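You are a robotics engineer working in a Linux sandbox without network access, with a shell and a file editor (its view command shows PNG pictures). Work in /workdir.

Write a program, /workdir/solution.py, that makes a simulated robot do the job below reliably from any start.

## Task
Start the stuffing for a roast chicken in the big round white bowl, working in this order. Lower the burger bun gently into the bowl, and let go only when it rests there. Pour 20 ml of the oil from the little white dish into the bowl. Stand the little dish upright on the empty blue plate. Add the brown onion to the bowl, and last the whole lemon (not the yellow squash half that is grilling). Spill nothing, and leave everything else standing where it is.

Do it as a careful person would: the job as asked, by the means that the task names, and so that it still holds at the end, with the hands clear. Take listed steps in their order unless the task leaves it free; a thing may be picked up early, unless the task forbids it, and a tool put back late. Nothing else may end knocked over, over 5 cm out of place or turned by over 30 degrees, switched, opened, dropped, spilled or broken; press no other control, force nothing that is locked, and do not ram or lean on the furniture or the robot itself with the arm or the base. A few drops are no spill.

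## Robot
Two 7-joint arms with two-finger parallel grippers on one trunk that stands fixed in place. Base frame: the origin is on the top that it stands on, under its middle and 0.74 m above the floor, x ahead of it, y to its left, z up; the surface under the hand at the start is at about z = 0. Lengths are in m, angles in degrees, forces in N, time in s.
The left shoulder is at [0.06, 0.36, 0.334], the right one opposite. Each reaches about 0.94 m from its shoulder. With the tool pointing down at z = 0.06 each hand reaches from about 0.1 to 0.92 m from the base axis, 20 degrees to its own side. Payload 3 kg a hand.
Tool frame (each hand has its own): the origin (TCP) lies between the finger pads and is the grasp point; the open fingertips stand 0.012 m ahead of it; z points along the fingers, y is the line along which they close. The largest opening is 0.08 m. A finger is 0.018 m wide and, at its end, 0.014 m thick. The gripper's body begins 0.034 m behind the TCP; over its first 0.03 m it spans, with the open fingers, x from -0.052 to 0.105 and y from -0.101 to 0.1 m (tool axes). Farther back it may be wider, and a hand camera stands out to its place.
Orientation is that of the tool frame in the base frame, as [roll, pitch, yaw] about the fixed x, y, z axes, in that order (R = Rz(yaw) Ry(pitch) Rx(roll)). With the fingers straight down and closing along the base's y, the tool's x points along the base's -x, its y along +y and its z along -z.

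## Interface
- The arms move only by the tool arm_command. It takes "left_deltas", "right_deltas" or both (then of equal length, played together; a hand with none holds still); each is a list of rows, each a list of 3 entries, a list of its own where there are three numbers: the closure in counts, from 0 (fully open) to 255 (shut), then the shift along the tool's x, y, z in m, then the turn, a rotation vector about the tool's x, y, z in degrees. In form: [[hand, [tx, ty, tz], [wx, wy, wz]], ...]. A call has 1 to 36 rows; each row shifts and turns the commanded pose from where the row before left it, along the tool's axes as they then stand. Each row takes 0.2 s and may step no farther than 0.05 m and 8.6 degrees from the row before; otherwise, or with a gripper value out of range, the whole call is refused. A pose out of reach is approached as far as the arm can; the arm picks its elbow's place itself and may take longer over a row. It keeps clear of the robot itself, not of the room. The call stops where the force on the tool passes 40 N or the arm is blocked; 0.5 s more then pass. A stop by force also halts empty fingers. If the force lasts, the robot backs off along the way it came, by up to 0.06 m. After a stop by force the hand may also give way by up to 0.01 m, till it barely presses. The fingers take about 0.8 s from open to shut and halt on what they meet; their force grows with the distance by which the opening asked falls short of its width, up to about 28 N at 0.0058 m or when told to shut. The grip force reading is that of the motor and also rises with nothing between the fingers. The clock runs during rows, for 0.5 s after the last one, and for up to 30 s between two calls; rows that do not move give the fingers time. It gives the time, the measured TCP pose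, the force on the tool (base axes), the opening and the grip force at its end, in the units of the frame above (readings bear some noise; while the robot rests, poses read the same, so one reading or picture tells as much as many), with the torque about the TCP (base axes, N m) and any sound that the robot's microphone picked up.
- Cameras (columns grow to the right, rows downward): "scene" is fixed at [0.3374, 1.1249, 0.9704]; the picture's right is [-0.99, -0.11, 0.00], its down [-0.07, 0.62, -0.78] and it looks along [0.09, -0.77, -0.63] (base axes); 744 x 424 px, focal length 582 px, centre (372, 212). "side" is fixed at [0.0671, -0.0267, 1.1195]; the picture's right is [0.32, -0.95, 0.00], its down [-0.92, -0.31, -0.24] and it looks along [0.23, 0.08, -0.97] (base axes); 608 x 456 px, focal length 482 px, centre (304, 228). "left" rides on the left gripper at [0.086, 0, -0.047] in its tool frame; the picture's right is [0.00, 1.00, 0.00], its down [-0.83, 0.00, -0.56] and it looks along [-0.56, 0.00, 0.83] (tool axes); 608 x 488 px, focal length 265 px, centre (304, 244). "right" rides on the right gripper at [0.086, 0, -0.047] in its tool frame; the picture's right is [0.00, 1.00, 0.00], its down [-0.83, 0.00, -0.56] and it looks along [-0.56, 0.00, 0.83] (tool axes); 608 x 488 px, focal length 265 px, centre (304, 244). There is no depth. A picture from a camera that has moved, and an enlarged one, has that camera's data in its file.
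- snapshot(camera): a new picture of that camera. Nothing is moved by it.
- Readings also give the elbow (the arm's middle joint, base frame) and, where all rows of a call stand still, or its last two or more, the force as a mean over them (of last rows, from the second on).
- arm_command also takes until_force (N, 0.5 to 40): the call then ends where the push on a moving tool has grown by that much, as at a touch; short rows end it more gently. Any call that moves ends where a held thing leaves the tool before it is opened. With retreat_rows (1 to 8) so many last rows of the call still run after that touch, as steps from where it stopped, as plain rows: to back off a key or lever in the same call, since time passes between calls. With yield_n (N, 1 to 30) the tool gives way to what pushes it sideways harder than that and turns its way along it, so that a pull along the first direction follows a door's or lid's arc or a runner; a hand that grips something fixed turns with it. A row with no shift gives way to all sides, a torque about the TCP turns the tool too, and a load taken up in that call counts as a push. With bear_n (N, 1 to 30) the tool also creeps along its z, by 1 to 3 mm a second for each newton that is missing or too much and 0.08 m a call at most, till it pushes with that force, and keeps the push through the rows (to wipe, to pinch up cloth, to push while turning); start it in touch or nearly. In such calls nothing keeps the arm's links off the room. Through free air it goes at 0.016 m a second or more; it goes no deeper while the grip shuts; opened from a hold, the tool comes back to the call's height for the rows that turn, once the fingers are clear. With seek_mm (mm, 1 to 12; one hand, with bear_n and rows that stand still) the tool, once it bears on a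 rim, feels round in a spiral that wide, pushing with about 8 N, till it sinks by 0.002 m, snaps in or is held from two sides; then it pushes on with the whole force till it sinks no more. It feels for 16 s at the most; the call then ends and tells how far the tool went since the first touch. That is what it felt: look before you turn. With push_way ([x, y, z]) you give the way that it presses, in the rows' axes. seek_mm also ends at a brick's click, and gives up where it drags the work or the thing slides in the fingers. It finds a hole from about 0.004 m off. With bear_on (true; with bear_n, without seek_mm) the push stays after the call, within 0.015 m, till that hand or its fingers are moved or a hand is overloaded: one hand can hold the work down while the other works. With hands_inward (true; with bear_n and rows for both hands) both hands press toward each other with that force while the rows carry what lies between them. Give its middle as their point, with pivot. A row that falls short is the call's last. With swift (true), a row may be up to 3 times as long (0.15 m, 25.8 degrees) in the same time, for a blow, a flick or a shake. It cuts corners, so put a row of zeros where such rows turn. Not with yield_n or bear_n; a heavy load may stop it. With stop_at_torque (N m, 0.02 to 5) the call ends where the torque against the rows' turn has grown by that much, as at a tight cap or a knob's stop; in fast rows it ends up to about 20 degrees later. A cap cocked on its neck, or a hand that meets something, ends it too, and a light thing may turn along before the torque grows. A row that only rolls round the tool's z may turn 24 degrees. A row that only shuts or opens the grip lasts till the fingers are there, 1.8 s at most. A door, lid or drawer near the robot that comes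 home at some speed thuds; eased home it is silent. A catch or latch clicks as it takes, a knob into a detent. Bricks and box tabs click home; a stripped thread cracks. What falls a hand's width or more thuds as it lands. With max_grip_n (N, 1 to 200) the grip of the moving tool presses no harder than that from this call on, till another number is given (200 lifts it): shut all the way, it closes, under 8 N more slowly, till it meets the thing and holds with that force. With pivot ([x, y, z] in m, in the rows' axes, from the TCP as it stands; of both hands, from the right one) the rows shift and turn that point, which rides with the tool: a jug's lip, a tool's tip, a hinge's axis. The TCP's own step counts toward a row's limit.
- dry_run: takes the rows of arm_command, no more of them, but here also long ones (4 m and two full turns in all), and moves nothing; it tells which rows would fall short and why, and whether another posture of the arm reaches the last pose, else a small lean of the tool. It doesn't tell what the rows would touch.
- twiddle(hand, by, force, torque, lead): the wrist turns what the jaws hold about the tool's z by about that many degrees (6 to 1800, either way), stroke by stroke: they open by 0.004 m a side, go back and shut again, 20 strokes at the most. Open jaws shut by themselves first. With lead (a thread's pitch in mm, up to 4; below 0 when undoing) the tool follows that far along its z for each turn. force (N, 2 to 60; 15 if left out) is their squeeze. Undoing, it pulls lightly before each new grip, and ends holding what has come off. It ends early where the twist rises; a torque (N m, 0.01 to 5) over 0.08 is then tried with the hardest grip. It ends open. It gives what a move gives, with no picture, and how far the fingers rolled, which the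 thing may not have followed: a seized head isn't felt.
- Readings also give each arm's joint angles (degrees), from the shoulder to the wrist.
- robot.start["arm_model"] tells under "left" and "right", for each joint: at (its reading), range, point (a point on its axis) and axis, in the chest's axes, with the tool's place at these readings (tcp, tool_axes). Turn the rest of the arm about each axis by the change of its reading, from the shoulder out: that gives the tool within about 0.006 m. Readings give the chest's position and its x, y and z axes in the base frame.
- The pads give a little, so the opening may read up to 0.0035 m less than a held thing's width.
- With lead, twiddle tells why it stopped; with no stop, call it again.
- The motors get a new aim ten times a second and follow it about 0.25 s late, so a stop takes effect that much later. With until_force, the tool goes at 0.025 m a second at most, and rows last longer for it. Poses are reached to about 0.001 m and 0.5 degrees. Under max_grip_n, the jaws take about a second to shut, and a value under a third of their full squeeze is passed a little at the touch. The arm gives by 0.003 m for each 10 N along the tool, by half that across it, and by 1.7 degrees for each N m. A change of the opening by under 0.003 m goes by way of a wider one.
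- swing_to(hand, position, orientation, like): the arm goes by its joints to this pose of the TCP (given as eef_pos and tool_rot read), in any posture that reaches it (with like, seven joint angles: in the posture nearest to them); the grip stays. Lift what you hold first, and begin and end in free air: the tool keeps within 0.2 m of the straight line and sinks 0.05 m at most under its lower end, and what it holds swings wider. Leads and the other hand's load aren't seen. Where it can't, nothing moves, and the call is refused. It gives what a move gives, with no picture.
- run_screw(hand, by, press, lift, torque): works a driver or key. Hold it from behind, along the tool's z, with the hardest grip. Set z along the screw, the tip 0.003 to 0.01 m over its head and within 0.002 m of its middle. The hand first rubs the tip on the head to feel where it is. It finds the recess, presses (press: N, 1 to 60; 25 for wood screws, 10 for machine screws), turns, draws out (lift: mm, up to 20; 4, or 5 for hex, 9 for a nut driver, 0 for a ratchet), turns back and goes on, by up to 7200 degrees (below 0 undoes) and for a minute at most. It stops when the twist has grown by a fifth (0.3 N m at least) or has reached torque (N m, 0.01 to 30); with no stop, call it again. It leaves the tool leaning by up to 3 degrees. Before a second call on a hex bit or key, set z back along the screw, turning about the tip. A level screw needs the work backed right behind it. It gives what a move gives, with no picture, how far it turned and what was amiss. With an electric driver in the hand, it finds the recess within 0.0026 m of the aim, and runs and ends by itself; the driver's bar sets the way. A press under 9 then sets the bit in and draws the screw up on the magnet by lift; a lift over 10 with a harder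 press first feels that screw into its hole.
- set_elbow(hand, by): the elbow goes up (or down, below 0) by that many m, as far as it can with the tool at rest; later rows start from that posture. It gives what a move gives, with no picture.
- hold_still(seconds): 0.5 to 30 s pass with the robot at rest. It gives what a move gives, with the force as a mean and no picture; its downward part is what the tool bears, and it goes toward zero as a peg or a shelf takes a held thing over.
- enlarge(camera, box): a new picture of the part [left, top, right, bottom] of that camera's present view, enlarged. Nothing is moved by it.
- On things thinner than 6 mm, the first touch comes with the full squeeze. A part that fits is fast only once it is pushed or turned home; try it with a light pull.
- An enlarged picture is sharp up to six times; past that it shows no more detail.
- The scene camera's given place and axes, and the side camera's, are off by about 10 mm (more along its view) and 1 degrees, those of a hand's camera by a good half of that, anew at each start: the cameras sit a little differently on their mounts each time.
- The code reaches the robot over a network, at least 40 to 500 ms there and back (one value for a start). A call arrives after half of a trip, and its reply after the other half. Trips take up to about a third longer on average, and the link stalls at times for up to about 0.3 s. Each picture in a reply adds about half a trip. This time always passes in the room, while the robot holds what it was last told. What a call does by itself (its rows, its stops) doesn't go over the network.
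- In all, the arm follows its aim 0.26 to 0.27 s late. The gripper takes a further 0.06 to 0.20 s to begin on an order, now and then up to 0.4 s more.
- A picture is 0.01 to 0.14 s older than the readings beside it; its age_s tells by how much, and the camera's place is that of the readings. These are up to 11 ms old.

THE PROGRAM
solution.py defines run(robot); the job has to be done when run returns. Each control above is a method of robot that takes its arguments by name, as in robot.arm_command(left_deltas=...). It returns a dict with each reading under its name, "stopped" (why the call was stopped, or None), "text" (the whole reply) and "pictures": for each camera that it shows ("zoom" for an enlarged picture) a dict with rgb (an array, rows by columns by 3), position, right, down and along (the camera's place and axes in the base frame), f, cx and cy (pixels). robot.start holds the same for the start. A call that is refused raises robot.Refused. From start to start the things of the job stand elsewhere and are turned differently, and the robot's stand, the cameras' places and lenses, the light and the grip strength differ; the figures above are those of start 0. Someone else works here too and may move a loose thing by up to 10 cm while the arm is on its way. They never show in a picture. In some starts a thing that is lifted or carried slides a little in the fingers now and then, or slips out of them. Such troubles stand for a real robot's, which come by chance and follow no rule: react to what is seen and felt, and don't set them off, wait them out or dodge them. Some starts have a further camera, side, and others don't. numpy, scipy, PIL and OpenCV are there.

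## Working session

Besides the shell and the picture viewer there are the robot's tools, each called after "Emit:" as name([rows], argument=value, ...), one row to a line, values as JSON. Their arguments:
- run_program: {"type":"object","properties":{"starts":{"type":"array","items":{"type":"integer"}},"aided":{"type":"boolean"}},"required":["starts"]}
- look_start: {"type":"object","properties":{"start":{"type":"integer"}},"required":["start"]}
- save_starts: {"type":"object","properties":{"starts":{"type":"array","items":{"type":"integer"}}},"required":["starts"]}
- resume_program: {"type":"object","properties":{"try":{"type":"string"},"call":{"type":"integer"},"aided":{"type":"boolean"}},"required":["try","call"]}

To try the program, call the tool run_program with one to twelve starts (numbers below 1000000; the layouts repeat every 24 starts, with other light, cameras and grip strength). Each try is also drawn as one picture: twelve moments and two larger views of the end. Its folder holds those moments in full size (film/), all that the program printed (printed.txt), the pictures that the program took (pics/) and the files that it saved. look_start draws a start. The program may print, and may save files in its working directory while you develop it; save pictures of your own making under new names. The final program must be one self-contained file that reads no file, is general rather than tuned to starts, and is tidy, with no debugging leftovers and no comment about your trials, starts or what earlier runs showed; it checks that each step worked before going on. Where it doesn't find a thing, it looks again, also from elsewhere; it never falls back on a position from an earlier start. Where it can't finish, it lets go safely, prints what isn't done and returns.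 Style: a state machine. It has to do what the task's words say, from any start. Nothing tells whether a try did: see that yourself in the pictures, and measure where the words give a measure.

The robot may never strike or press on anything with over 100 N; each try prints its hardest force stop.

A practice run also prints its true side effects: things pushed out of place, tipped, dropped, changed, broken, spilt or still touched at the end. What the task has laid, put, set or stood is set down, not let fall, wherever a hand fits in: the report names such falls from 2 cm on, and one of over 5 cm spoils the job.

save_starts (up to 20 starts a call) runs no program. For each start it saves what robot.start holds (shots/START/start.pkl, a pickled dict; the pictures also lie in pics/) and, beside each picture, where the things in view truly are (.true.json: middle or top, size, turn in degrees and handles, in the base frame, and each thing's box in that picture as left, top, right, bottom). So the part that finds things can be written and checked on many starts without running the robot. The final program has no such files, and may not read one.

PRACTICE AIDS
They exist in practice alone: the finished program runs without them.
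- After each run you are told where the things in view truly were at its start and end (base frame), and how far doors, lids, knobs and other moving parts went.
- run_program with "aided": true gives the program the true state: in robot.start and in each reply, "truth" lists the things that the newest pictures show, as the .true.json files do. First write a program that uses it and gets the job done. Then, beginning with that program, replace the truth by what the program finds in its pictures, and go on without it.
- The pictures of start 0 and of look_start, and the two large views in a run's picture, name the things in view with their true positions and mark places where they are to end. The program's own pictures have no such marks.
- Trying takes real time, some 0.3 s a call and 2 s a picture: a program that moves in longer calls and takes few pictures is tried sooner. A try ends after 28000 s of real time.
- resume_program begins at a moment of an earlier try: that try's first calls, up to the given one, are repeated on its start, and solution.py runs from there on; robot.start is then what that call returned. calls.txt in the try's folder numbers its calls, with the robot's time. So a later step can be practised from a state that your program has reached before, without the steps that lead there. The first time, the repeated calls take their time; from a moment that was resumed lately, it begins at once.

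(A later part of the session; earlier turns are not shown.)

```bash
cd /workdir && cat dev/build.sh && wc -l dev/src/* && sed -n 1,330p dev/src/h_job.py
```

```text
#!/bin/bash
# build.sh [extra files...]
cd /workdir; cat dev/src/*.py "$@" > solution.py; python3 -m py_compile solution.py && wc -l solution.py; rm -rf __pycache__
   22 dev/src/a_head.py
  161 dev/src/b_geom.py
   72 dev/src/c_shapes.py
  266 dev/src/d_vision.py
   56 dev/src/e_mount.py
   63 dev/src/e_oil.py
   71 dev/src/f_room.py
  189 dev/src/g_plan.py
  502 dev/src/h_job.py
 1402 total


# ---------------------------------------------------------------- the job

SURVEY = {"left": [(15, 0.58, 0.46, 0, 20), (45, 0.55, 0.46, 0, 25), (30, 0.38, 0.46, 0, 30),
                   (-5, 0.38, 0.46, 0, 30), (0, 0.62, 0.48, 165, 0), (28, 0.66, 0.46, 150, 0)],
          "right": [(12, 0.36, 0.46, 0, 30), (-25, 0.42, 0.46, 0, 30), (0, 0.58, 0.46, 0, 20),
                    (35, 0.58, 0.46, 0, 22), (20, 0.64, 0.46, 140, 0), (-14, 0.6, 0.5, 165, 0)]}
ASIDE = {"left": (-20, 0.47, 0.5, 105, -5), "right": (-35, 0.47, 0.5, 110, -5)}
STEPS = {"bun": "the bun is not in the bowl", "oil": "the oil is not poured", "dish": "the dish is not on the plate",
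         "onion": "the onion is not in the bowl", "lemon": "the lemon is not in the bowl"}
BRISK, STEADY, SLOW, GENTLE, CREEP = (0.047, 8.0), (0.025, 5.0), (0.008, 2.0), (0.002, 1.0), (0.0012, 0.8)   # m, degrees a row
OIL_WANTED = 20.0               # ml
MOVED = 0.012                   # a thing that is seen farther than this from its place has been moved
HAND_OVER, HOPELESS = 3.0, 8.0  # costs: of a route that is better left to the other hand, of one not worth trying
MOST_STATES, MOST_SETBACKS = 100, 7


class Setback(Exception):
    """A step did not go as planned."""


class Job:
    """The state machine: each state is a method that returns the next one."""

    def __init__(self, robot):
        self.robot = robot
        self.arms = [Arm(robot.start, name) for name in HANDS]
        self.eyes = {arm: Eye(robot.start["pictures"][arm.name], arm.pose) for arm in self.arms}
        aside = [arm.imagined(arm.around(*ASIDE[arm.name])) for arm in self.arms]
        self.robot_parts = {arm.name: robot_parts(arm, other) for arm, other in zip(self.arms, aside[::-1])}
        self.room = {"table": Post(np.zeros(3), 9.0, 0.0)}
        self.todo, self.mishaps, self.setbacks = list(STEPS), [], 0
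        self.dish_fell = self.pour_begun = False
        self.shunned = []            # the poses from which a look or a grip has just failed
        self.arm, self.held, self.route = self.arms[0], None, None
        self.oil_readings, self.oil_to_keep, self.tilt = [], None, np.median(TILT_TO_KEEP[1])

    def run(self):
        state = self.survey
        for turn in itertools.count():
            if turn >= MOST_STATES or self.setbacks >= MOST_SETBACKS:
                state = self.give_up
            try:
                state = state()
            except (Setback, ValueError, self.robot.Refused) as trouble:
                print(f"{state.__name__}: {trouble}")
                self.setbacks += 1
                state = None if state == self.give_up else self.recover
            if state is None:
                break
        print("Not done: " + "; ".join(STEPS[step] for step in self.todo) if self.todo else "All steps are done.")
        if self.mishaps:
            print("Amiss: " + "; ".join(self.mishaps))

    # ---- moving

    def note(self, reply):
        for arm in self.arms:
            arm.read(reply)
        return reply

    def play(self, ways, pace=BRISK, eased=False, **options):
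        """Lead arms through their poses together; tells why the robot stopped early, if it did."""
        ways = {arm: way or [arm.aim] for arm, way in ways.items()}
        rows = {arm: arm.rows(arm.aim, way, arm.opening, *pace, eased) for arm, way in ways.items()}
        count = max(len(each) for each in rows.values())
        for each in rows.values():
            each += [[each[-1][0], [0.0] * 3, [0.0] * 3]] * (count - len(each))
        for first in range(0, count, 36):
            deltas = {arm.name + "_deltas": each[first:first + 36] for arm, each in rows.items()}
            stopped = self.note(self.robot.arm_command(**deltas, **options))["stopped"]
            if stopped:
                break
        for arm, way in ways.items():
            short = length(arm.pose[:3] - way[-1][:3]) > 0.01 or np.abs(axes(arm.pose) - axes(way[-1])).max() > 0.06
            stopped = stopped or ("the arm fell short" if short else None)
            arm.aim = arm.pose if stopped else way[-1]
        self.check_hold(stopped)
        return stopped

    def move(self, way, pace=BRISK, eased=False, **options):
        stopped = self.play({self.arm: list(way)}, pace, eased, **options)
        if stopped:
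            raise Setback(stopped)

    def feel(self, way, force, pace=CREEP):
        """Go slowly until something is touched; tells whether that happened."""
        return bool(self.play({self.arm: list(way)}, pace, until_force=force))

    def rest(self, seconds=0.5):
        """Stand still; tells the mean upward force on the working hand."""
        reply = self.note(self.robot.hold_still(seconds=seconds))
        for arm in self.arms:
            arm.aim = arm.pose
        self.check_hold()
        return reply[self.arm.name + "_mean force"][2]

    def swing(self, arm, goal):
        """Take an empty hand up clear of the table, then by its joints to a high pose, the elbow up."""
        if np.abs(goal - arm.aim).max() < 1 and length(goal[:3] - arm.aim[:3]) < 0.01:
            return
        if arm.aim[2] < HIGH - 0.03:
            above = np.r_[arm.over(arm.aim[:3])[:3], arm.aim[3], 0.0, 0.0]
            self.play({arm: way_over(arm, above, hand_balls(WIDEST), self.obstacles(arm))})
        if arm.pose[2] < HIGH - 0.08:
            raise Setback("the hand did not come clear of the table")
        turn = Rotation.from_matrix(axes(goal)).as_euler("xyz", degrees=True)
        like = np.degrees(arm.imagined(goal).joints)
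        self.note(self.robot.swing_to(hand=arm.name, position=goal[:3].tolist(), orientation=turn.tolist(),
                                      like=like.tolist()))
        arm.aim = arm.pose

    def stand_aside(self, arm):
        self.swing(arm, arm.around(*ASIDE[arm.name]))

    def obstacles(self, arm, *without):
        return [each for name, each in self.room.items() if name not in without] + self.robot_parts[arm.name]

    def balls(self):
        if self.held:
            return np.r_[hand_balls(self.arm.gap), self.held.balls()]
        return hand_balls(self.arm.opening)

    def travel(self, goal):
        way = way_over(self.arm, goal, self.balls(), self.obstacles(self.arm))
        self.move(way, STEADY if self.held else BRISK, eased=True)

    # ---- gripping

    def squeeze(self, name):
        """Shut the fingers on a thing; tells whether they came snug, if need be by pressing a little harder."""
        arm, grip = self.arm, GRIPS[name]
        if name == "dish":
            arm.opening = 0.005          # so that its thin wall is not met with the full squeeze
            self.play({arm: []}, max_grip_n=grip.force)
        arm.opening = 0.0
        for force in (1.0, 1.0, 1.15, 1.3, 1.5) if name == "bun" else (1.0, 1.0):
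            self.play({arm: []}, max_grip_n=force * grip.force)
            self.rest(1.5)
            if grip.thinnest < arm.gap < grip.snug:
                return True
        return False

    def take(self, name):
        """Take hold of the thing between the fingers; where they catch too deep, try again a little farther back."""
        for _ in range(3):
            if self.squeeze(name):
                self.held = Held(self.room.pop(name), self.arm.pose)
                return
            if name != "dish" or self.arm.gap < GRIPS[name].thinnest:
                break
            self.arm.opening = GRIPS[name].opening
            self.play({self.arm: []})
            self.move([backed(self.arm.aim, 0.0015)], CREEP)
        raise Setback(f"the fingers did not shut snugly on the {name}")

    def check_hold(self, stopped=None):
        if self.held and (self.arm.gap < GRIPS[self.held.name].thinnest or "left the tool" in (stopped or "")):
            lost = self.let_go()
            self.dish_fell = lost == "dish"
            self.mishaps.append(f"the {lost} slipped out of the fingers" + ", so oil may be spilt" * self.dish_fell)
            raise Setback(f"the {lost} is not between the fingers")

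    def let_go(self):
        """Note the held thing as lying where it is; tells its name."""
        held, self.held = self.held, None
        self.room[held.name] = held.thing(self.arm.pose)
        if held.name == "dish":
            self.settle_dish()
        return held.name

    def settle_dish(self):
        """Note the dish as standing upright, on the plate or on the table."""
        dish = self.room["dish"]
        dish.at[2], dish.axis = PLATE_FLOOR * self.at_goal("dish"), UP

    def set_down(self, pose):
        """Lower the held thing about to this pose until it is borne, open the fingers and draw back."""
        arm = self.arm
        if not (self.feel([shifted(pose, 0.012 * UP)], 2.0, SLOW) or self.feel([shifted(pose, -0.03 * UP)], 2.0)):
            raise Setback(f"the {self.held.name} did not come to rest")
        arm.opening = min(GRIPS[self.let_go()].opening, arm.gap + 0.016)
        self.move([])
        self.move([backed(arm.aim, 0.04)], SLOW)
        self.move([shifted(arm.aim, 0.09 * UP)], STEADY)

    # ---- looking

    def view(self, arm):
        view = View(self.robot.snapshot(camera=arm.name)["pictures"][arm.name], self.eyes[arm], arm.gap)
        if self.held and arm is self.arm:
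            self.held.watch(view)
        return view

    def look(self, name):
        """Find a thing again, with the working hand's camera or else the other; tells how it has moved."""
        self.rest()
        known = self.room[name]
        for arm in sorted(self.arms, key=lambda arm: arm is not self.arm):
            view = self.view(arm)
            seen = find_again(view, known)
            if seen:
                moved = known.take_in(seen, view.position)
                for rider in self.riders(name):
                    self.room[rider].at[:2] += moved[:2]
                if name == "dish":
                    self.oil_readings += [oil_in(view, dish) for dish in (seen, fit_dish(view, seen))]
                return moved
        return None

    def gauge_oil(self):
        """From the last two looks into the dish, tell how much oil has to stay in it, and the tilt for that."""
        readings = [oil for oil in self.oil_readings[-4:] if oil is not None]
        if len(readings) < 2:
            raise Setback("the oil in the dish is not to be seen")
        self.oil_to_keep = np.median(readings) - OIL_WANTED
        self.tilt = np.interp(self.oil_to_keep, *TILT_TO_KEEP)

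    def seek(self, name):
        """Look for a thing from higher up, and from other sides."""
        start = self.arm.aim
        high = np.r_[self.arm.over(start[:3])[:2], 0.36, start[3:]]
        turn = 50.0 * np.sign(self.arm.over(start[:3])[3] + 45.0 * self.arm.inward - start[3])
        for pose in (high, high + [0, 0, 0, turn, 0, 0], high + [0, 0, 0.06, 2 * turn, 0, 0]):
            self.travel(pose)
            if self.look(name) is not None:
                return
        raise Setback(f"the {name} is not in sight")

    def riders(self, name):
        """What goes along when this thing is moved."""
        if name == "bun":
            return ["can"] if self.room["bun"].at[2] > 0.1 else []
        return [each for each in GRIPS if each not in self.todo and GOALS[each] == name]

    def at_goal(self, name):
        return apart(self.room[name].at, self.room[GOALS[name]].at) < 0.7 * RIMS[GOALS[name]][0]

    # ---- planning

    def onward(self, held):
        """The stations that a held thing still has to go to: the target and what else is met there, and the routes."""
        bowl = self.room["bowl"]
        if held.name == "bun":
            yield ("bowl", "table"), lay_routes(held, bowl)
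        elif held.name == "dish":
            if "oil" in self.todo:
                yield ("bowl", "bun"), pour_routes(held, bowl, self.room["bun"], self.tilt)
            yield ("plate", "table"), stand_routes(held, self.room["plate"])
        else:
            inside = self.riders("bowl")
            yield ("bowl", *inside), add_routes(held, bowl, [self.room[food] for food in inside])

    def costs(self, arm, routes, balls, *met):
        cost = effort(arm, routes, balls, self.obstacles(arm, *met))
        for off in (routes[:, 0] - pose for pose in self.shunned):
            cost += np.exp(-length(off[:, :3]) / 0.05 - np.abs(wrap(off[:, 3])) / 40)
        return cost

    def grip_costs(self, arm, name):
        """The routes to a thing and their costs for an arm, with what follows counted in."""
        thing = self.room[name]
        routes, dislike = grip_routes(thing)
        balls, sides = hand_balls(GRIPS[name].opening), np.sign(routes[:, -1, 5])
        cost = self.costs(arm, routes, balls, name, *self.riders(name)) + dislike
        for side in np.unique(sides):
            for met, (further, against) in self.onward(Held(thing, routes[sides == side][0, -1])):
                there = arm.imagined(arm.over(self.room[met[0]].at))
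                cost[sides == side] += min(HAND_OVER, np.min(self.costs(there, further, balls, name, *met) + against))
        return routes, cost

    def reachable(self, routes, cost):
        """The cheapest route that the robot itself says it can follow, or None."""
        arm, cost = self.arm, cost.copy()
        for _ in range(10):
            route = arm.unwound_routes(routes[cost.argmin()])
            if cost.min() > HOPELESS:
                break
            way = way_over(arm, route[0], self.balls(), self.obstacles(arm)) + list(route[1:])
            rows = arm.rows(arm.aim, way, arm.opening, 0.12, 24.0)[:36]
            if "every row is in reach" in self.robot.dry_run(**{arm.name + "_deltas": rows})["text"]:
                return route
            cost += 2 * np.exp(-(length(wrap(routes[:, 0, 3:] - route[0, 3:])) / 25) ** 2)
        return None

    def approach(self, name, route):
        """Go to the route's first two poses and look from each; gives the rest, or None if the thing has moved."""
        self.travel(route[0])
        moved = self.look(name)
        if moved is not None and length(moved) < MOVED:
            route[:, :3] += moved
            self.move(route[1:2], STEADY, eased=True)
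            moved = self.look(name)
            if moved is not None and length(moved) < MOVED:
                return route[1:] + np.r_[moved, 0, 0, 0]
            self.move(route[:1], STEADY, eased=True)
            if moved is None and (moved := self.look(name)) is not None and length(moved) < MOVED:
                self.move(route[1:2], STEADY, eased=True)
                return route[1:] + np.r_[moved, 0, 0, 0]
        if moved is None:
            self.shunned.append(route[0])
            self.seek(name)
        return None

    def renewed(self):
        """The last poses of the chosen route, for the dish as it sits in the fingers now."""
        routes = self.arm.unwound_routes(next(self.onward(self.held))[1][0])[:, -len(self.route):]
        return routes[np.abs(routes[:, -1, 3] - self.route[-1, 3]).argmin()]

    # ---- states

    def survey(self):
        """Look over the table with both hands, each time from a little elsewhere, and find the things and the clutter."""
        views = {arm: [] for arm in self.arms}
        elsewhere = np.array([0, 0.03, 0, 12, 4]) * (0, 1, -1)[self.setbacks % 3]
        for arm in self.arms:
            arm.opening = WIDEST
        self.play({arm: [at_height(arm.aim, max(HIGH, arm.aim[2]))] for arm in self.arms})
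        for k in range(len(SURVEY["left"])):
            self.play({arm: [arm.around(*SURVEY[arm.name][k] + elsewhere)] for arm in self.arms})
            for arm in self.arms:
                views[arm].append(self.view(arm))
        for arm in self.arms:
            self.eyes[arm].shift += shift_by_pads(views[arm])
        views = sum(views.values(), [])
        for view in views:
            view.place()
        sightings = {name: seen for name in SHAPES if (seen := agreed(views, name))}
        found = reconcile(sightings, list(self.eyes.values())) if sightings else {}
```

```bash
cd /workdir && cat dev/src/a_head.py dev/src/b_geom.py
```

```text
"""Start the stuffing: bun into the bowl, 20 ml of oil, dish onto the plate, then onion and lemon.

A pose is [x, y, z, yaw, pitch, roll] of the tool; with all three angles zero the fingers point
straight down and close along the base's y. Lengths are in m, angles in degrees.
"""
import contextlib
import copy
import itertools
from collections import namedtuple

import cv2
import numpy as np
from scipy import ndimage
from scipy.optimize import least_squares
from scipy.spatial.transform import Rotation

HANDS = ("left", "right")
UP = np.array([0.0, 0.0, 1.0])
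DOWNWARD = np.diag([-1.0, 1.0, -1.0])
WIDEST = 0.08                   # the open gripper
HIGH = 0.46                     # a hand at this height is clear of everything on the table


# ---------------------------------------------------------------- geometry

def heading(degrees):
    """Level unit vector(s) at these angles from the base's x."""
    angle = np.radians(degrees)
    return np.stack([np.cos(angle), np.sin(angle), np.zeros_like(angle)], -1)


def bearing(vector):
    return np.degrees(np.arctan2(vector[..., 1], vector[..., 0]))


def wrap(degrees):
    return (degrees + 180.0) % 360.0 - 180.0


def length(vector):
    return np.linalg.norm(vector, axis=-1)


def apart(a, b):
    """Distance seen from above."""
    return length(np.asarray(a)[..., :2] - np.asarray(b)[..., :2])


def axes(pose):
    """The tool's axes, as the columns of a matrix, for one pose or many."""
    angles = np.reshape(pose[..., 3:], (-1, 3))
    turn = Rotation.from_euler("ZYX", angles, degrees=True).as_matrix()
    return (turn @ DOWNWARD).reshape(pose.shape[:-1] + (3, 3))


def leaning(point, toward, lean, side):
    """Pose that leans from straight down toward a bearing, one finger above the other."""
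    return np.r_[point, toward - 90.0 * side, 0.0, lean * side]


def shifted(pose, by):
    return np.r_[pose[:3] + by, pose[3:]]


def at_height(pose, z):
    return np.r_[pose[:2], z, pose[3:]]


def backed(pose, by):
    return shifted(pose, -by * axes(pose)[:, 2])


class Arm:
    """One arm: its kinematics, its latest readings and what it was last told."""

    def __init__(self, start, name):
        model, chest = start["arm_model"][name], np.array(start["chest position"])
        self.name = name
        self.rest = np.radians(model["at"])
        self.low, self.high = np.radians(model["range"]).T
        self.pivots = np.array(model["point"]) + chest
        self.hinges = np.array(model["axis"]) / length(np.array(model["axis"]))[:, None]
        self.rest_tcp = np.array(model["tcp"]) + chest
        self.rest_axes = np.array(model["tool_axes"]).T
        self.shoulder = self.pivots[0]
        self.inward = -np.sign(self.shoulder[1])
        self.opening = WIDEST
        self.read(start)
        self.aim = self.pose

    def read(self, reply):
        turn = Rotation.from_euler("xyz", reply[self.name + "_tool_rot"], degrees=True)
        angles = Rotation.from_matrix(turn.as_matrix() @ DOWNWARD).as_euler("ZYX", degrees=True)
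        self.pose = self.unwound(np.r_[reply[self.name + "_eef_pos"], angles])
        self.joints = np.radians(reply[self.name + "_joint angles"])
        self.gap = reply[self.name + "_finger_gap"]

    def unwound(self, pose):
        """The same pose(s), with the yaw counted within the turn that the wrist can make."""
        pose = np.array(pose, float)
        middle = bearing(pose[..., :3] - self.shoulder) + 45.0 * self.inward
        pose[..., 3] = middle + wrap(pose[..., 3] - middle)
        return pose

    def unwound_routes(self, routes):
        """The same routes, each with all its yaws moved by the whole turns that unwind its last pose."""
        routes = np.array(routes, float)
        routes[..., 3] += (self.unwound(routes) - routes)[..., -1:, 3]
        return routes

    def around(self, swing, radius, z, twist=0.0, pitch=0.0):
        """Pose given about the shoulder; swing and twist count toward the other arm."""
        point = self.shoulder + radius * heading(swing * self.inward)
        return np.r_[point[:2], z, (swing + twist) * self.inward, pitch, 0.0]

    def over(self, point, pitch=20.0):
        """A high pose, well within reach, whose camera looks down on a point."""
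        swing = np.clip(bearing(point - self.shoulder) * self.inward, -45.0, 62.0)
        return self.around(swing, np.clip(apart(point, self.shoulder), 0.4, 0.62), HIGH, pitch=pitch)

    def imagined(self, pose):
        """This arm as it would stand at a pose, with its elbow up."""
        arm, swing = copy.copy(self), bearing(pose[:3] - self.shoulder) * self.inward
        plain = np.radians([[swing, 0.0, 0.0, 105.0, 0.0, 70.0, swing - pose[3] * self.inward]])
        arm.aim, arm.joints = pose, self.follow(plain, pose[None], 10)[0][0]
        return arm

    def between(self, a, b, shares):
        """Poses on the way from a to b, which curves round the shoulder as the arm does."""
        a, b, shares = a[..., None, :], b[..., None, :], np.asarray(shares)[:, None]
        way = a + shares * (b - a)
        from_a, from_b = a[..., :3] - self.shoulder, b[..., :3] - self.shoulder
        swing = bearing(from_a) + shares[:, 0] * (bearing(from_b) - bearing(from_a))
        radius = length(from_a[..., :2]) + shares[:, 0] * (length(from_b[..., :2]) - length(from_a[..., :2]))
        way[..., :2] = (self.shoulder + radius[..., None] * heading(swing))[..., :2]
        return way

    def forward(self, joints):
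        """TCP, tool axes, joint points and joint axes for each row of joint angles."""
        turn, shift = np.tile(np.eye(3), (len(joints), 1, 1)), np.zeros((len(joints), 3))
        points, hinges = [], []
        for k, (pivot, hinge) in enumerate(zip(self.pivots, self.hinges)):
            points.append(turn @ pivot + shift)
            hinges.append(turn @ hinge)
            turn = turn @ Rotation.from_rotvec(np.outer(joints[:, k] - self.rest[k], hinge)).as_matrix()
            shift = points[-1] - turn @ pivot
        return turn @ self.rest_tcp + shift, turn @ self.rest_axes, np.stack(points, 1), np.stack(hinges, 1)

    def follow(self, joints, poses, rounds=4):
        """Joint angles that reach the poses from the given ones, and by how much they miss."""
        wanted = axes(poses)
        middle, half = (self.low + self.high) / 2, (self.high - self.low) / 2
        for k in range(rounds + 1):
            tcp, tool, points, hinges = self.forward(joints)
            twist = Rotation.from_matrix(wanted @ tool.transpose(0, 2, 1)).as_rotvec()
            error = np.concatenate([poses[:, :3] - tcp, 0.3 * twist], 1)
            if k == rounds:
                return joints, length(error), points
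            effect = np.concatenate([np.cross(hinges, tcp[:, None] - points), 0.3 * hinges], 2)
            ease = -0.1 * ((joints - middle) / half) ** 5 * (k < rounds - 2)
            left = error - np.einsum("nji,nj->ni", effect, ease)
            gain = np.linalg.solve(effect.transpose(0, 2, 1) @ effect + 2e-4 * np.eye(6), left[..., None])
            step = ease + (effect @ gain)[..., 0]
            step *= np.minimum(1.0, 0.35 / (np.abs(step).max(1, keepdims=True) + 1e-9))
            joints = np.clip(joints + step, self.low, self.high)

    def rows(self, start, poses, opening, stride, twist, eased=False):
        """Rows for arm_command that lead from start through the poses."""
        closure = int(round(255 * (1 - np.clip(opening / WIDEST, 0, 1))))
        way = start[None]
        for pose in poses:
            fine = self.between(way[-1], pose, np.linspace(0, 1, 21))
            turns = Rotation.from_matrix(axes(fine))
            need = 20 * max(length(np.diff(fine[:, :3], axis=0)).max() / stride,
                            np.degrees((turns[:-1].inv() * turns[1:]).magnitude()).max() / twist)
            speeds = np.ones(int(need) + 1)
            if eased:
                speeds = np.r_[0.2, 0.5, 0.8, speeds[3:], 0.8, 0.5, 0.2]
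            way = np.r_[way, self.between(way[-1], pose, np.cumsum(speeds) / speeds.sum())]
        turns = Rotation.from_matrix(axes(way))
        shifts = turns[:-1].inv().apply(np.diff(way[:, :3], axis=0))
        twists = (turns[:-1].inv() * turns[1:]).as_rotvec(degrees=True)
        return [[closure, s.tolist(), t.tolist()] for s, t in zip(shifts, twists)]
```

```bash
cd /workdir && sed -n 330,510p dev/src/h_job.py
```

```text
        found = reconcile(sightings, list(self.eyes.values())) if sightings else {}
        for view in views:
            view.place()
        for name in FOODS:
            if name not in found and "bowl" in found and (thing := find_in_bowl(views, name, found["bowl"])):
                found[name] = thing
        missing = [name for name in SHAPES if name not in found and (name in self.todo or name not in GRIPS)]
        if missing:
            raise Setback("not found: " + ", ".join(missing))
        self.room.update(found)
        self.room["clutter"] = Clutter(views, [self.room[name] for name in SHAPES])
        self.settle_dish()
        bun = self.room["bun"]
        if bun.at[2] > 0.1:
            self.room["can"] = Post(bun.at.copy(), 0.033, bun.at[2] - bun.shape.seat)
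        return self.next_step

    def next_step(self):
        if not self.todo:
            return self.finish
        step = self.todo[0]
        if self.held:
            return self.carry
        if step != "oil" and self.at_goal(step) and not self.dish_fell:
            self.todo.remove(step)
            return self.next_step
        return self.pick

    def pick(self):
        name = "dish" if self.todo[0] == "oil" else self.todo[0]
        at = self.room[name].at
        self.arm = arm = min(self.arms, key=lambda arm: self.grip_costs(arm.imagined(arm.over(at)), name)[1].min())
        self.stand_aside(self.arms[arm is self.arms[0]])
        self.swing(arm, arm.over(at))
        arm.opening = GRIPS[name].opening
        if self.look(name) is None:
            self.seek(name)
        planned = self.reachable(*self.grip_costs(arm, name))
        if planned is None:
            raise Setback(f"no way to the {name} is clear and in reach")
        route = self.approach(name, planned)
        if route is None:
            return self.pick
        self.shunned.append(planned[0])
        if self.todo[0] == "oil" and not self.pour_begun:
            self.gauge_oil()
        self.feel(route, 4.0, SLOW)
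        if length(arm.pose[:3] - route[-1, :3]) > 0.005:
            raise Setback(f"something was touched on the way to the {name}")
        self.take(name)
        gap = arm.gap
        self.move([shifted(arm.aim, 0.08 * UP)], SLOW, eased=True)
        if name == "dish":
            self.view(arm)
            if self.held.offset[2] - self.held.gripped[0][2] > 0.007 or arm.gap > gap + 0.0012:
                return self.put_back
        self.shunned.clear()
        return self.next_step

    def put_back(self):
        """Return the held thing to where it was taken from."""
        held = self.held
        self.travel(shifted(held.taken_at, 0.08 * UP))
        self.set_down(held.taken_at)
        self.room[held.name].at[2] = held.taken_from[2]
        return self.next_step

    def carry(self):
        """Bring the held thing close over its next station."""
        met, (routes, dislike) = next(self.onward(self.held))
        planned = self.reachable(routes, self.costs(self.arm, routes, self.balls(), *met) + dislike)
        if planned is None:
            return self.hand_over
        self.route = self.approach(met[0], planned)
        if self.route is None:
            return self.carry
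        return {"bun": self.lay_bun, "oil": self.pour, "dish": self.stand_dish}.get(self.todo[0], self.add)

    def hand_over(self):
        """The station is out of this hand's reach: set the thing down where the other hand can take it."""
        self.setbacks += 1
        routes, dislike = table_routes(self.held)
        route = self.reachable(routes, self.costs(self.arm, routes, self.balls(), "table") + dislike)
        if route is None or self.held.name == "bun":
            return self.put_back
        self.travel(route[0])
        self.set_down(route[-1])
        return self.next_step

    def lay_bun(self):
        """Lower the bun until the bowl bears it, and only then open the fingers."""
        arm, bowl = self.arm, self.room["bowl"]
        self.feel(self.route[1:], 2.0)
        for _ in range(4):
            if self.rest(2.5) > -0.1:
                break
            self.feel([shifted(arm.aim, -0.003 * UP)], 2.0)
        else:
            raise Setback("the bowl did not take the bun's weight")
        upper = axes(arm.aim)[:, 1] * np.sign(axes(arm.aim)[2, 1])
        self.let_go()
        self.room["bun"] = Thing("bun", bowl.at + 0.033 * heading(bearing(arm.aim[:3] - bowl.at)) + 0.036 * UP, doubt=0.01)
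        for arm.opening in np.arange(arm.gap + 0.007, 0.052, 0.007):
            self.move([shifted(arm.aim, 0.0035 * upper)])       # the lower finger stays where it is, off the wall
        self.move([backed(arm.aim, 0.04)], GENTLE)
        self.move([backed(arm.aim, 0.13)], STEADY)
        return self.inspect

    def pour(self):
        """Tilt the dish until only the oil that is to stay fits in it, right it, and see what is left."""
        route, self.pour_begun = self.renewed(), True
        self.move(route[:2], SLOW)
        self.move(route[2:3], GENTLE)
        self.view(self.arm)
        self.move(self.renewed()[3:], GENTLE)
        self.rest(13.0)
        self.move(route[1::-1], (0.008, 3.0))
        self.rest(2.0)
        left = oil_in(self.view(self.arm), self.held.thing(self.arm.pose))
        if left is not None and left > max(self.oil_to_keep, TILT_TO_KEEP[0][0]) + 3.0:
            self.tilt += np.interp(self.oil_to_keep, *TILT_TO_KEEP) - np.interp(left, *TILT_TO_KEEP)
            return self.pour
        self.todo.remove("oil")
        return self.next_step

    def stand_dish(self):
        self.set_down(self.renewed()[-1])
        self.dish_fell = False
        return self.inspect

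    def add(self):
        self.set_down(self.route[-1])
        return self.inspect

    def inspect(self):
        """See where the thing has come to rest."""
        if self.look(self.todo[0]) is None:
            self.seek(self.todo[0])
        return self.next_step

    def recover(self):
        """Get clear of things after a setback; what is no longer held is looked for anew."""
        arm = self.arm
        self.rest()
        if not self.held and arm.opening < 0.01:
            arm.opening = min(WIDEST, max(arm.gap, 0.004) + 0.016)
            self.play({arm: []})
        if arm.aim[2] < 0.25:
            self.play({arm: [backed(arm.aim, 0.04), shifted(backed(arm.aim, 0.04), 0.06 * UP)]}, SLOW)
        if self.held:
            return self.next_step
        for arm in self.arms:
            self.stand_aside(arm)
        for arm in self.arms:
            self.swing(arm, arm.around(*SURVEY[arm.name][0]))
        return self.survey

    def give_up(self):
        """Set down what is held: where it was taken, or else straight below the hand."""
        if self.held:
            with contextlib.suppress(Setback):
                self.put_back()
        if self.held:
            self.set_down(at_height(self.arm.aim, 0.03))
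        return self.finish()

    def finish(self):
        for arm in self.arms:
            self.stand_aside(arm)


def run(robot):
    Job(robot).run()
```

```bash
cd /workdir && cat dev/src/f_room.py dev/src/g_plan.py
```

```text
# ---------------------------------------------------------------- the room

def bare(view):
    """Pixels of empty table, floor or plate: wide, even patches that are white or bluish."""
    smooth = np.log(cv2.medianBlur(view.colour, 5) + 0.05)
    warmth = cv2.GaussianBlur(smooth[..., 0] + smooth[..., 1] - 2 * smooth[..., 2], (0, 0), 1.2)
    rough = (np.hypot(*np.gradient(smooth[..., 1])) > 0.018) | (np.hypot(*np.gradient(warmth)) > 0.014)
    plain = ~rough & (view.value > 0.25) & (view.saturation < 0.35) | view.mask("plate")
    patches, count = ndimage.label(ndimage.binary_opening(plain & (view.hidden == 0), iterations=2))
    red, green, blue = (ndimage.mean(view.colour[..., k], patches, np.arange(count + 1)) for k in range(3))
    wide = (np.bincount(patches.ravel()) > 1000) & ((green > 0.8) & (red < 1.1 * blue) | (red < 0.92 * blue))
    wide[0] = False
    return cv2.morphologyEx(wide[patches].astype(np.uint8), cv2.MORPH_CLOSE, np.ones((9, 9)))


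class Clutter:
    """Everything else on the table: the space that no picture shows to be empty."""

    CORNER, CELL, CELLS = np.array([0.15, -0.9, 0.025]), 0.01, (80, 165, 30)

    def __init__(self, views, things):
        points = self.CORNER + self.CELL * np.moveaxis(np.indices(self.CELLS), 0, -1)
        seen, empty = np.zeros(self.CELLS, int), np.zeros(self.CELLS, bool)
        for view in views:
            seen += view.shows(points)
            empty |= view.sample(bare(view), points) > 0.99
        for thing in things:
            top = thing.at[2] + thing.shape.outline[:, 1].max()
            size = max(thing.shape.radius, thing.shape.outline[-1, 1])
            empty |= (apart(points, thing.at) < size + 0.022) & (points[..., 2] < top + 0.08)
        parts, _ = ndimage.label(ndimage.binary_opening((seen >= 2) & ~empty, np.ones((2, 2, 2))))
        standing = np.isin(parts, parts[..., :3]) & (parts > 0)
        self.solid = (parts > 0) & (ndimage.distance_transform_edt(~standing) * self.CELL < 0.1)
        self.field = ndimage.distance_transform_edt(~self.solid) * self.CELL

    def distance(self, points):
        cells = (points - self.CORNER) / self.CELL
        beyond = length(cells - np.clip(cells, 0, np.array(self.CELLS) - 1)) * self.CELL
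        return np.hypot(ndimage.map_coordinates(self.field, np.moveaxis(cells, -1, 0), order=1, mode="nearest"), beyond)


class Post:
    """An upright cylinder on the table."""

    def __init__(self, at, radius, top):
        self.at, self.radius, self.top = at, radius, top

    def distance(self, points):
        out, above = apart(points, self.at) - self.radius, points[..., 2] - self.top
        return np.hypot(np.maximum(out, 0), np.maximum(above, 0)) + np.minimum(np.maximum(out, above), 0)


class Rod:
    """A round bar with round ends."""

    def __init__(self, a, b, radius):
        self.a, self.along, self.radius = a, b - a, radius

    def distance(self, points):
        share = np.clip((points - self.a) @ self.along / (self.along @ self.along), 0, 1)
        return length(points - self.a - share[..., None] * self.along) - self.radius


def robot_parts(arm, other):
    """What one arm's hand has to keep clear of: both columns, the mast and the links of the other arm."""
    _, _, (points,), (hinges,) = other.forward(other.joints[None])
    return [Rod(arm.shoulder * [1, 1, 0], arm.shoulder, 0.08), Rod(np.zeros(3), 1.2 * UP, 0.05),
            Rod(other.shoulder * [1, 1, 0], points[3], 0.08), Rod(points[3], points[4], 0.08),
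            Rod(other.shoulder - 0.075 * hinges[1], other.shoulder + 0.075 * hinges[1], 0.08)]


# ---------------------------------------------------------------- planning

Grip = namedtuple("Grip", "opening force snug thinnest standoff")     # snug: the widest gap of a good hold
GRIPS = {"bun": Grip(0.068, 3.0, 0.026, 0.01, 0.05), "dish": Grip(0.02, 8.0, 0.0065, 0.0012, 0.035),
         "onion": Grip(0.08, 15.0, 0.078, 0.055, 0.055), "lemon": Grip(0.08, 15.0, 0.075, 0.042, 0.05)}
AROUND = np.arange(0.0, 360.0, 10.0)
PITCHES = (0.0, -20.0, 20.0)
ONION_GRIPS = ((42.0, 0.007), (32.0, 0.011), (-22.0, 0.015), (0.0, 0.018))     # pitch, and how far back its tip keeps the hand
RIM_LEAN = 16.0                 # the slope of the dish's wall
TILT_TO_KEEP = ((4.0, 10.0, 15.0, 24.0, 35.0), (43.0, 36.1, 31.6, 25.0, 19.0))      # ml, and the dish's tilt that keeps them
SLIPS = ((0.0, 0), (0.004, 0), (0.008, 0), (0.012, 0), (0.01, 8), (0.01, 16), (0.01, 24), (0.009, 33))     # m, degrees
PLATE_FLOOR = 0.006
LAY_STEPS = ((60, 0.05, 0.22), (55, 0.055, 0.135), (50, 0.055, 0.09), (40, 0.056, 0.079), (30, 0.058, 0.071))


def hand_balls(gap):
    """Fingers, body, camera and wrist as balls (x, y, z, radius) in the tool frame."""
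    fingers = [(x, side * (gap / 2 + size), z, size) for side in (-1, 1) for x in (-0.003, 0.003)
               for z, size in ((0.005, 0.007), (-0.005, 0.007), (-0.015, 0.01), (-0.026, 0.013))]
    palm = [(x, y, -0.05, 0.016) for x in (-0.008, 0.008) for y in np.linspace(-0.086, 0.086, 9)]
    body = [(0.0, y, -0.075, 0.032) for y in np.linspace(-0.072, 0.072, 5)]
    rest = [(-0.036, 0.0, -0.062, 0.018), (0.084, 0.0, -0.056, 0.028), (0.05, 0.0, -0.08, 0.025),
            (0.0, 0.0, -0.125, 0.045), (0.0, 0.0, -0.17, 0.05), (0.0, 0.0, -0.22, 0.06)]
    return np.array(fingers + palm + body + rest)


class Held:
    """A thing in a hand, placed in the tool frame."""

    def __init__(self, thing, pose):
        self.name, self.shape, self.side = thing.name, thing.shape, np.sign(pose[5])
        self.taken_at, self.taken_from = pose, thing.at
        self.offset, self.axis = self.gripped = (thing.at - pose[:3]) @ axes(pose), thing.axis @ axes(pose)

    def thing(self, pose):
        return Thing(self.name, pose[:3] + axes(pose) @ self.offset, axes(pose) @ self.axis, doubt=0.01)

    def slipped(self, view, slide, droop):
        """The thing as it would be after sliding along the fingers and drooping about their tips."""
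        (offset, axis), tip = self.gripped, 0.012 * UP
        turn = Rotation.from_euler("x", droop * np.sign(offset[1]), degrees=True)
        offset, axis = tip + turn.apply(offset + slide * UP - tip), turn.apply(axis)
        return Thing(self.name, view.tcp + view.tool @ offset, view.tool @ axis)

    def watch(self, view):
        """Follow a dish's slides in the hand's picture, and mark what the held thing hides."""
        if self.name == "dish":
            dish = max((fit_dish(view, self.slipped(view, *slip)) for slip in SLIPS), key=lambda fit: fit.quality)
            if dish.quality > 0.68:
                self.offset, self.axis = (dish.at - view.tcp) @ view.tool, dish.axis @ view.tool
        view.hide(self.balls()[:, :3])

    def upright(self, yaw, tilt=0.0):
        """The tool's angles at which the thing stands upright, or tilts away from the fingers."""
        x, y, z = DOWNWARD @ self.axis
        return [yaw, -np.degrees(np.arcsin(x)), np.degrees(np.arctan2(y, z)) - self.side * tilt]

    def pose_with(self, point, at, angles):
        """The tool pose with these angles that brings a point of the tool frame to a place."""
        pose = np.r_[at, angles]
        return shifted(pose, -axes(pose) @ point)

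    def balls(self):
        """Points on its surface, as balls of no size."""
        spokes = spokes_about(self.axis, 30.0)
        points = np.concatenate([self.offset + z * self.axis + r * spokes for r, z in self.shape.outline])
        return np.c_[points, np.zeros(len(points))]


def clearances(obstacles, poses, balls):
    """The least room between the balls and each obstacle, for each pose."""
    points = poses[..., None, :3] + balls[:, :3] @ axes(poses).swapaxes(-1, -2)
    return np.stack([(each.distance(points) - balls[:, 3]).min(-1) for each in obstacles], -1)


def effort(arm, routes, balls, obstacles):
    """How awkward each route is for an arm: close to things, to its joints' ends or to its reach."""
    routes = arm.unwound_routes(routes)
    joints, worst = np.tile(arm.joints, (len(routes), 1)), np.zeros(len(routes))
    for poses in arm.between(arm.aim, routes[:, 0], np.linspace(0, 1, 9)[1:]).swapaxes(0, 1):
        joints = arm.follow(joints, poses)[0]
    for poses in routes.swapaxes(0, 1):
        joints, miss, points = arm.follow(joints, poses, 6)
        forearm = points[:, 3:4] + np.linspace(0, 1, 4)[:, None] * (points[:, 4:5] - points[:, 3:4])
        room = np.minimum(clearances(obstacles, poses, balls),
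                          np.stack([each.distance(forearm).min(1) - 0.07 for each in obstacles], -1))
        spare = np.minimum(joints - arm.low, arm.high - joints)
        stretch = length(points[:, 4] - arm.shoulder)
        worst = np.maximum(worst, np.exp(-room / 0.01).sum(1) + np.exp(-spare / 0.12).sum(1)
                           + np.exp((stretch - 0.71) / 0.015) + miss / 0.004)
    return worst + np.abs(routes[:, 0, 3] - arm.aim[3]) / 2000


def way_over(arm, goal, balls, obstacles):
    """Up, across and down to the goal, as low as is clear; it may bow inward and slant away from the other arm."""
    def raised(pose):
        away = pose[:3] - arm.shoulder * [1, -1, 1]
        rise = max(0.0, z - pose[2])
        return shifted(pose, rise * UP + slant * min(rise, 0.12) * (length(away[:2]) < 0.32) * heading(bearing(away)))

    near_start, near_goal = clearances(obstacles, np.array([arm.aim, goal]), balls) - 0.005
    tried = []
    for z, bow, slant in itertools.product(np.arange(0.2, HIGH + 0.02, 0.03), (0.0, 0.08, 0.15), (0.0, 0.5, 1.0)):
        middle = arm.between(raised(arm.aim), raised(goal), [0.5])[0]
        middle[:3] -= bow * (apart(middle, arm.shoulder) > 0.58) * heading(bearing(middle[:3] - arm.shoulder))
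        way = np.array([arm.aim, raised(arm.aim), middle, raised(goal), goal])
        poses = arm.between(way[:-1], way[1:], np.linspace(0, 1, 12)).reshape(-1, 6)
        steps = np.diff(poses, axis=0, prepend=poses[:1])
        gone = np.cumsum(length(steps[:, :2]) + 0.002 * length(steps[:, 3:]))[:, None]
        needed = np.minimum(near_start + 0.2 * gone, near_goal + 0.2 * (gone[-1] - gone))
        lack = np.max(np.minimum(needed, 0.045) - clearances(obstacles, poses, balls))
        tried.append((max(lack, 0.0) + 0.02 * z, way if bow else np.delete(way, 2, 0)))
        if lack <= 0:
            break
    way = min(tried, key=lambda each: each[0])[1]
    return [pose for last, pose in zip(way, way[1:]) if np.abs(pose - last).max() > 0.001]


def grip_routes(thing):
    """Ways in to take hold of a thing, and what speaks against each."""
    middle = np.r_[thing.at[:2], thing.shape.seat if thing.at[2] < thing.shape.seat + 0.01 else thing.at[2]]
    if thing.name == "bun":
        grips = [(leaning(middle + 0.003 * UP - 0.041 * heading(toward), toward, 78.0, side), 0.0)
                 for toward in AROUND for side in (-1, 1)]
    elif thing.name == "dish":
        grips = [(backed(leaning(thing.at + 0.0178 * UP - 0.0376 * heading(toward), toward, RIM_LEAN, side), 0.012), 0.0)
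                 for toward in AROUND for side in (-1, 1)]
    elif thing.name == "onion":
        grips = [(backed(np.r_[middle, yaw, pitch, 0.0], back), 100 * (back - 0.007))
                 for yaw in AROUND for pitch, back in ONION_GRIPS]
    else:
        grips = [(backed(np.r_[middle, bearing(thing.axis) + skew, pitch, 0.0], 0.002),
                  (wrap(2 * skew) / 70) ** 2 + abs(pitch) / 100)
                 for skew in AROUND if abs(wrap(2 * skew)) <= 80 for pitch in PITCHES]
    routes = [[backed(grip, 0.11), backed(grip, GRIPS[thing.name].standoff), grip] for grip, _ in grips]
    return np.array(routes), np.array([dislike for _, dislike in grips])


def lay_routes(held, bowl):
    """Ways down into the bowl with the bun: the hand rights itself as it sinks, to clear the rim."""
    return np.array([[leaning(bowl.at - out * heading(toward) + z * UP, toward, lean, held.side)
                      for lean, out, z in LAY_STEPS] for toward in AROUND]), 0.0


def pour_routes(held, bowl, bun, tilt):
    """Ways to bring the dish's lip over the free part of the bowl and to tilt the dish about it."""
    routes, dislike = [], []
    free = heading(bearing(bowl.at - bun.at))
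    for toward in AROUND:
        yaw = toward - 90.0 * held.side
        level = axes(np.r_[np.zeros(3), held.upright(yaw)])
        lip = held.offset + (0.03 * UP + held.shape.radius * heading(toward)) @ level
        spot = bowl.at + 0.042 * free - 0.008 * heading(toward)
        routes.append([held.pose_with(lip, spot + z * UP, held.upright(yaw, angle))
                       for z, angle in ((0.19, 0.0), (0.11, 0.0), (0.105, 17.0), (0.102, tilt - 5.0), (0.1, tilt))])
        dislike.append((apart(spot - held.shape.radius * heading(toward), bowl.at) / 0.1) ** 2)
    return np.array(routes), np.array(dislike)


def stand_routes(held, plate):
    """Ways down onto the middle of the plate with the dish."""
    return np.array([[held.pose_with(held.offset, plate.at + z * UP, held.upright(yaw))
                      for z in (0.14, 0.06, PLATE_FLOOR)] for yaw in AROUND]), 0.0


def table_routes(held):
    """Ways down onto the table between the arms, where either hand can take the thing again."""
    middle = np.array([0.4, -0.05, held.shape.seat])
    offsets = [np.array([x, y, 0.0]) for x in np.linspace(-0.12, 0.12, 7) for y in np.linspace(-0.24, 0.24, 13)]
    ends = [(offset, [yaw, *held.taken_at[4:]]) for offset in offsets for yaw in AROUND[::4]]
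    routes = [[held.pose_with(held.offset, middle + offset + z * UP, angles) for z in (0.08, 0.0)]
              for offset, angles in ends]
    return np.array(routes), np.array([length(offset) for offset, _ in ends])


def add_routes(held, bowl, contents):
    """Ways down into the bowl with a round food, ending where it or the open hand would touch."""
    spots = [bowl.at + out * heading(angle) + 0.16 * UP for out in (0.02, 0.04, 0.052, 0.064) for angle in AROUND[::2]]
    poses = np.array([held.pose_with(held.offset, spot, [yaw, pitch, 0.0])
                      for spot in spots for yaw in AROUND[::2] for pitch in PITCHES])
    balls = np.r_[held.balls()[::2], hand_balls(min(WIDEST, 2 * held.shape.radius + 0.01))]
    for _ in range(7):
        poses[:, 2] -= clearances([bowl] + contents, poses, balls).min(1)
    dislike = (poses[:, 2] + (axes(poses) @ held.offset)[:, 2]) / 0.02 + np.abs(poses[:, 4]) / 150
    best = np.argsort(dislike)[:400]
    return (np.array([[at_height(pose, 0.2), shifted(pose, 0.035 * UP), pose] for pose in poses[best]]),
            dislike[best] - dislike.min())
```

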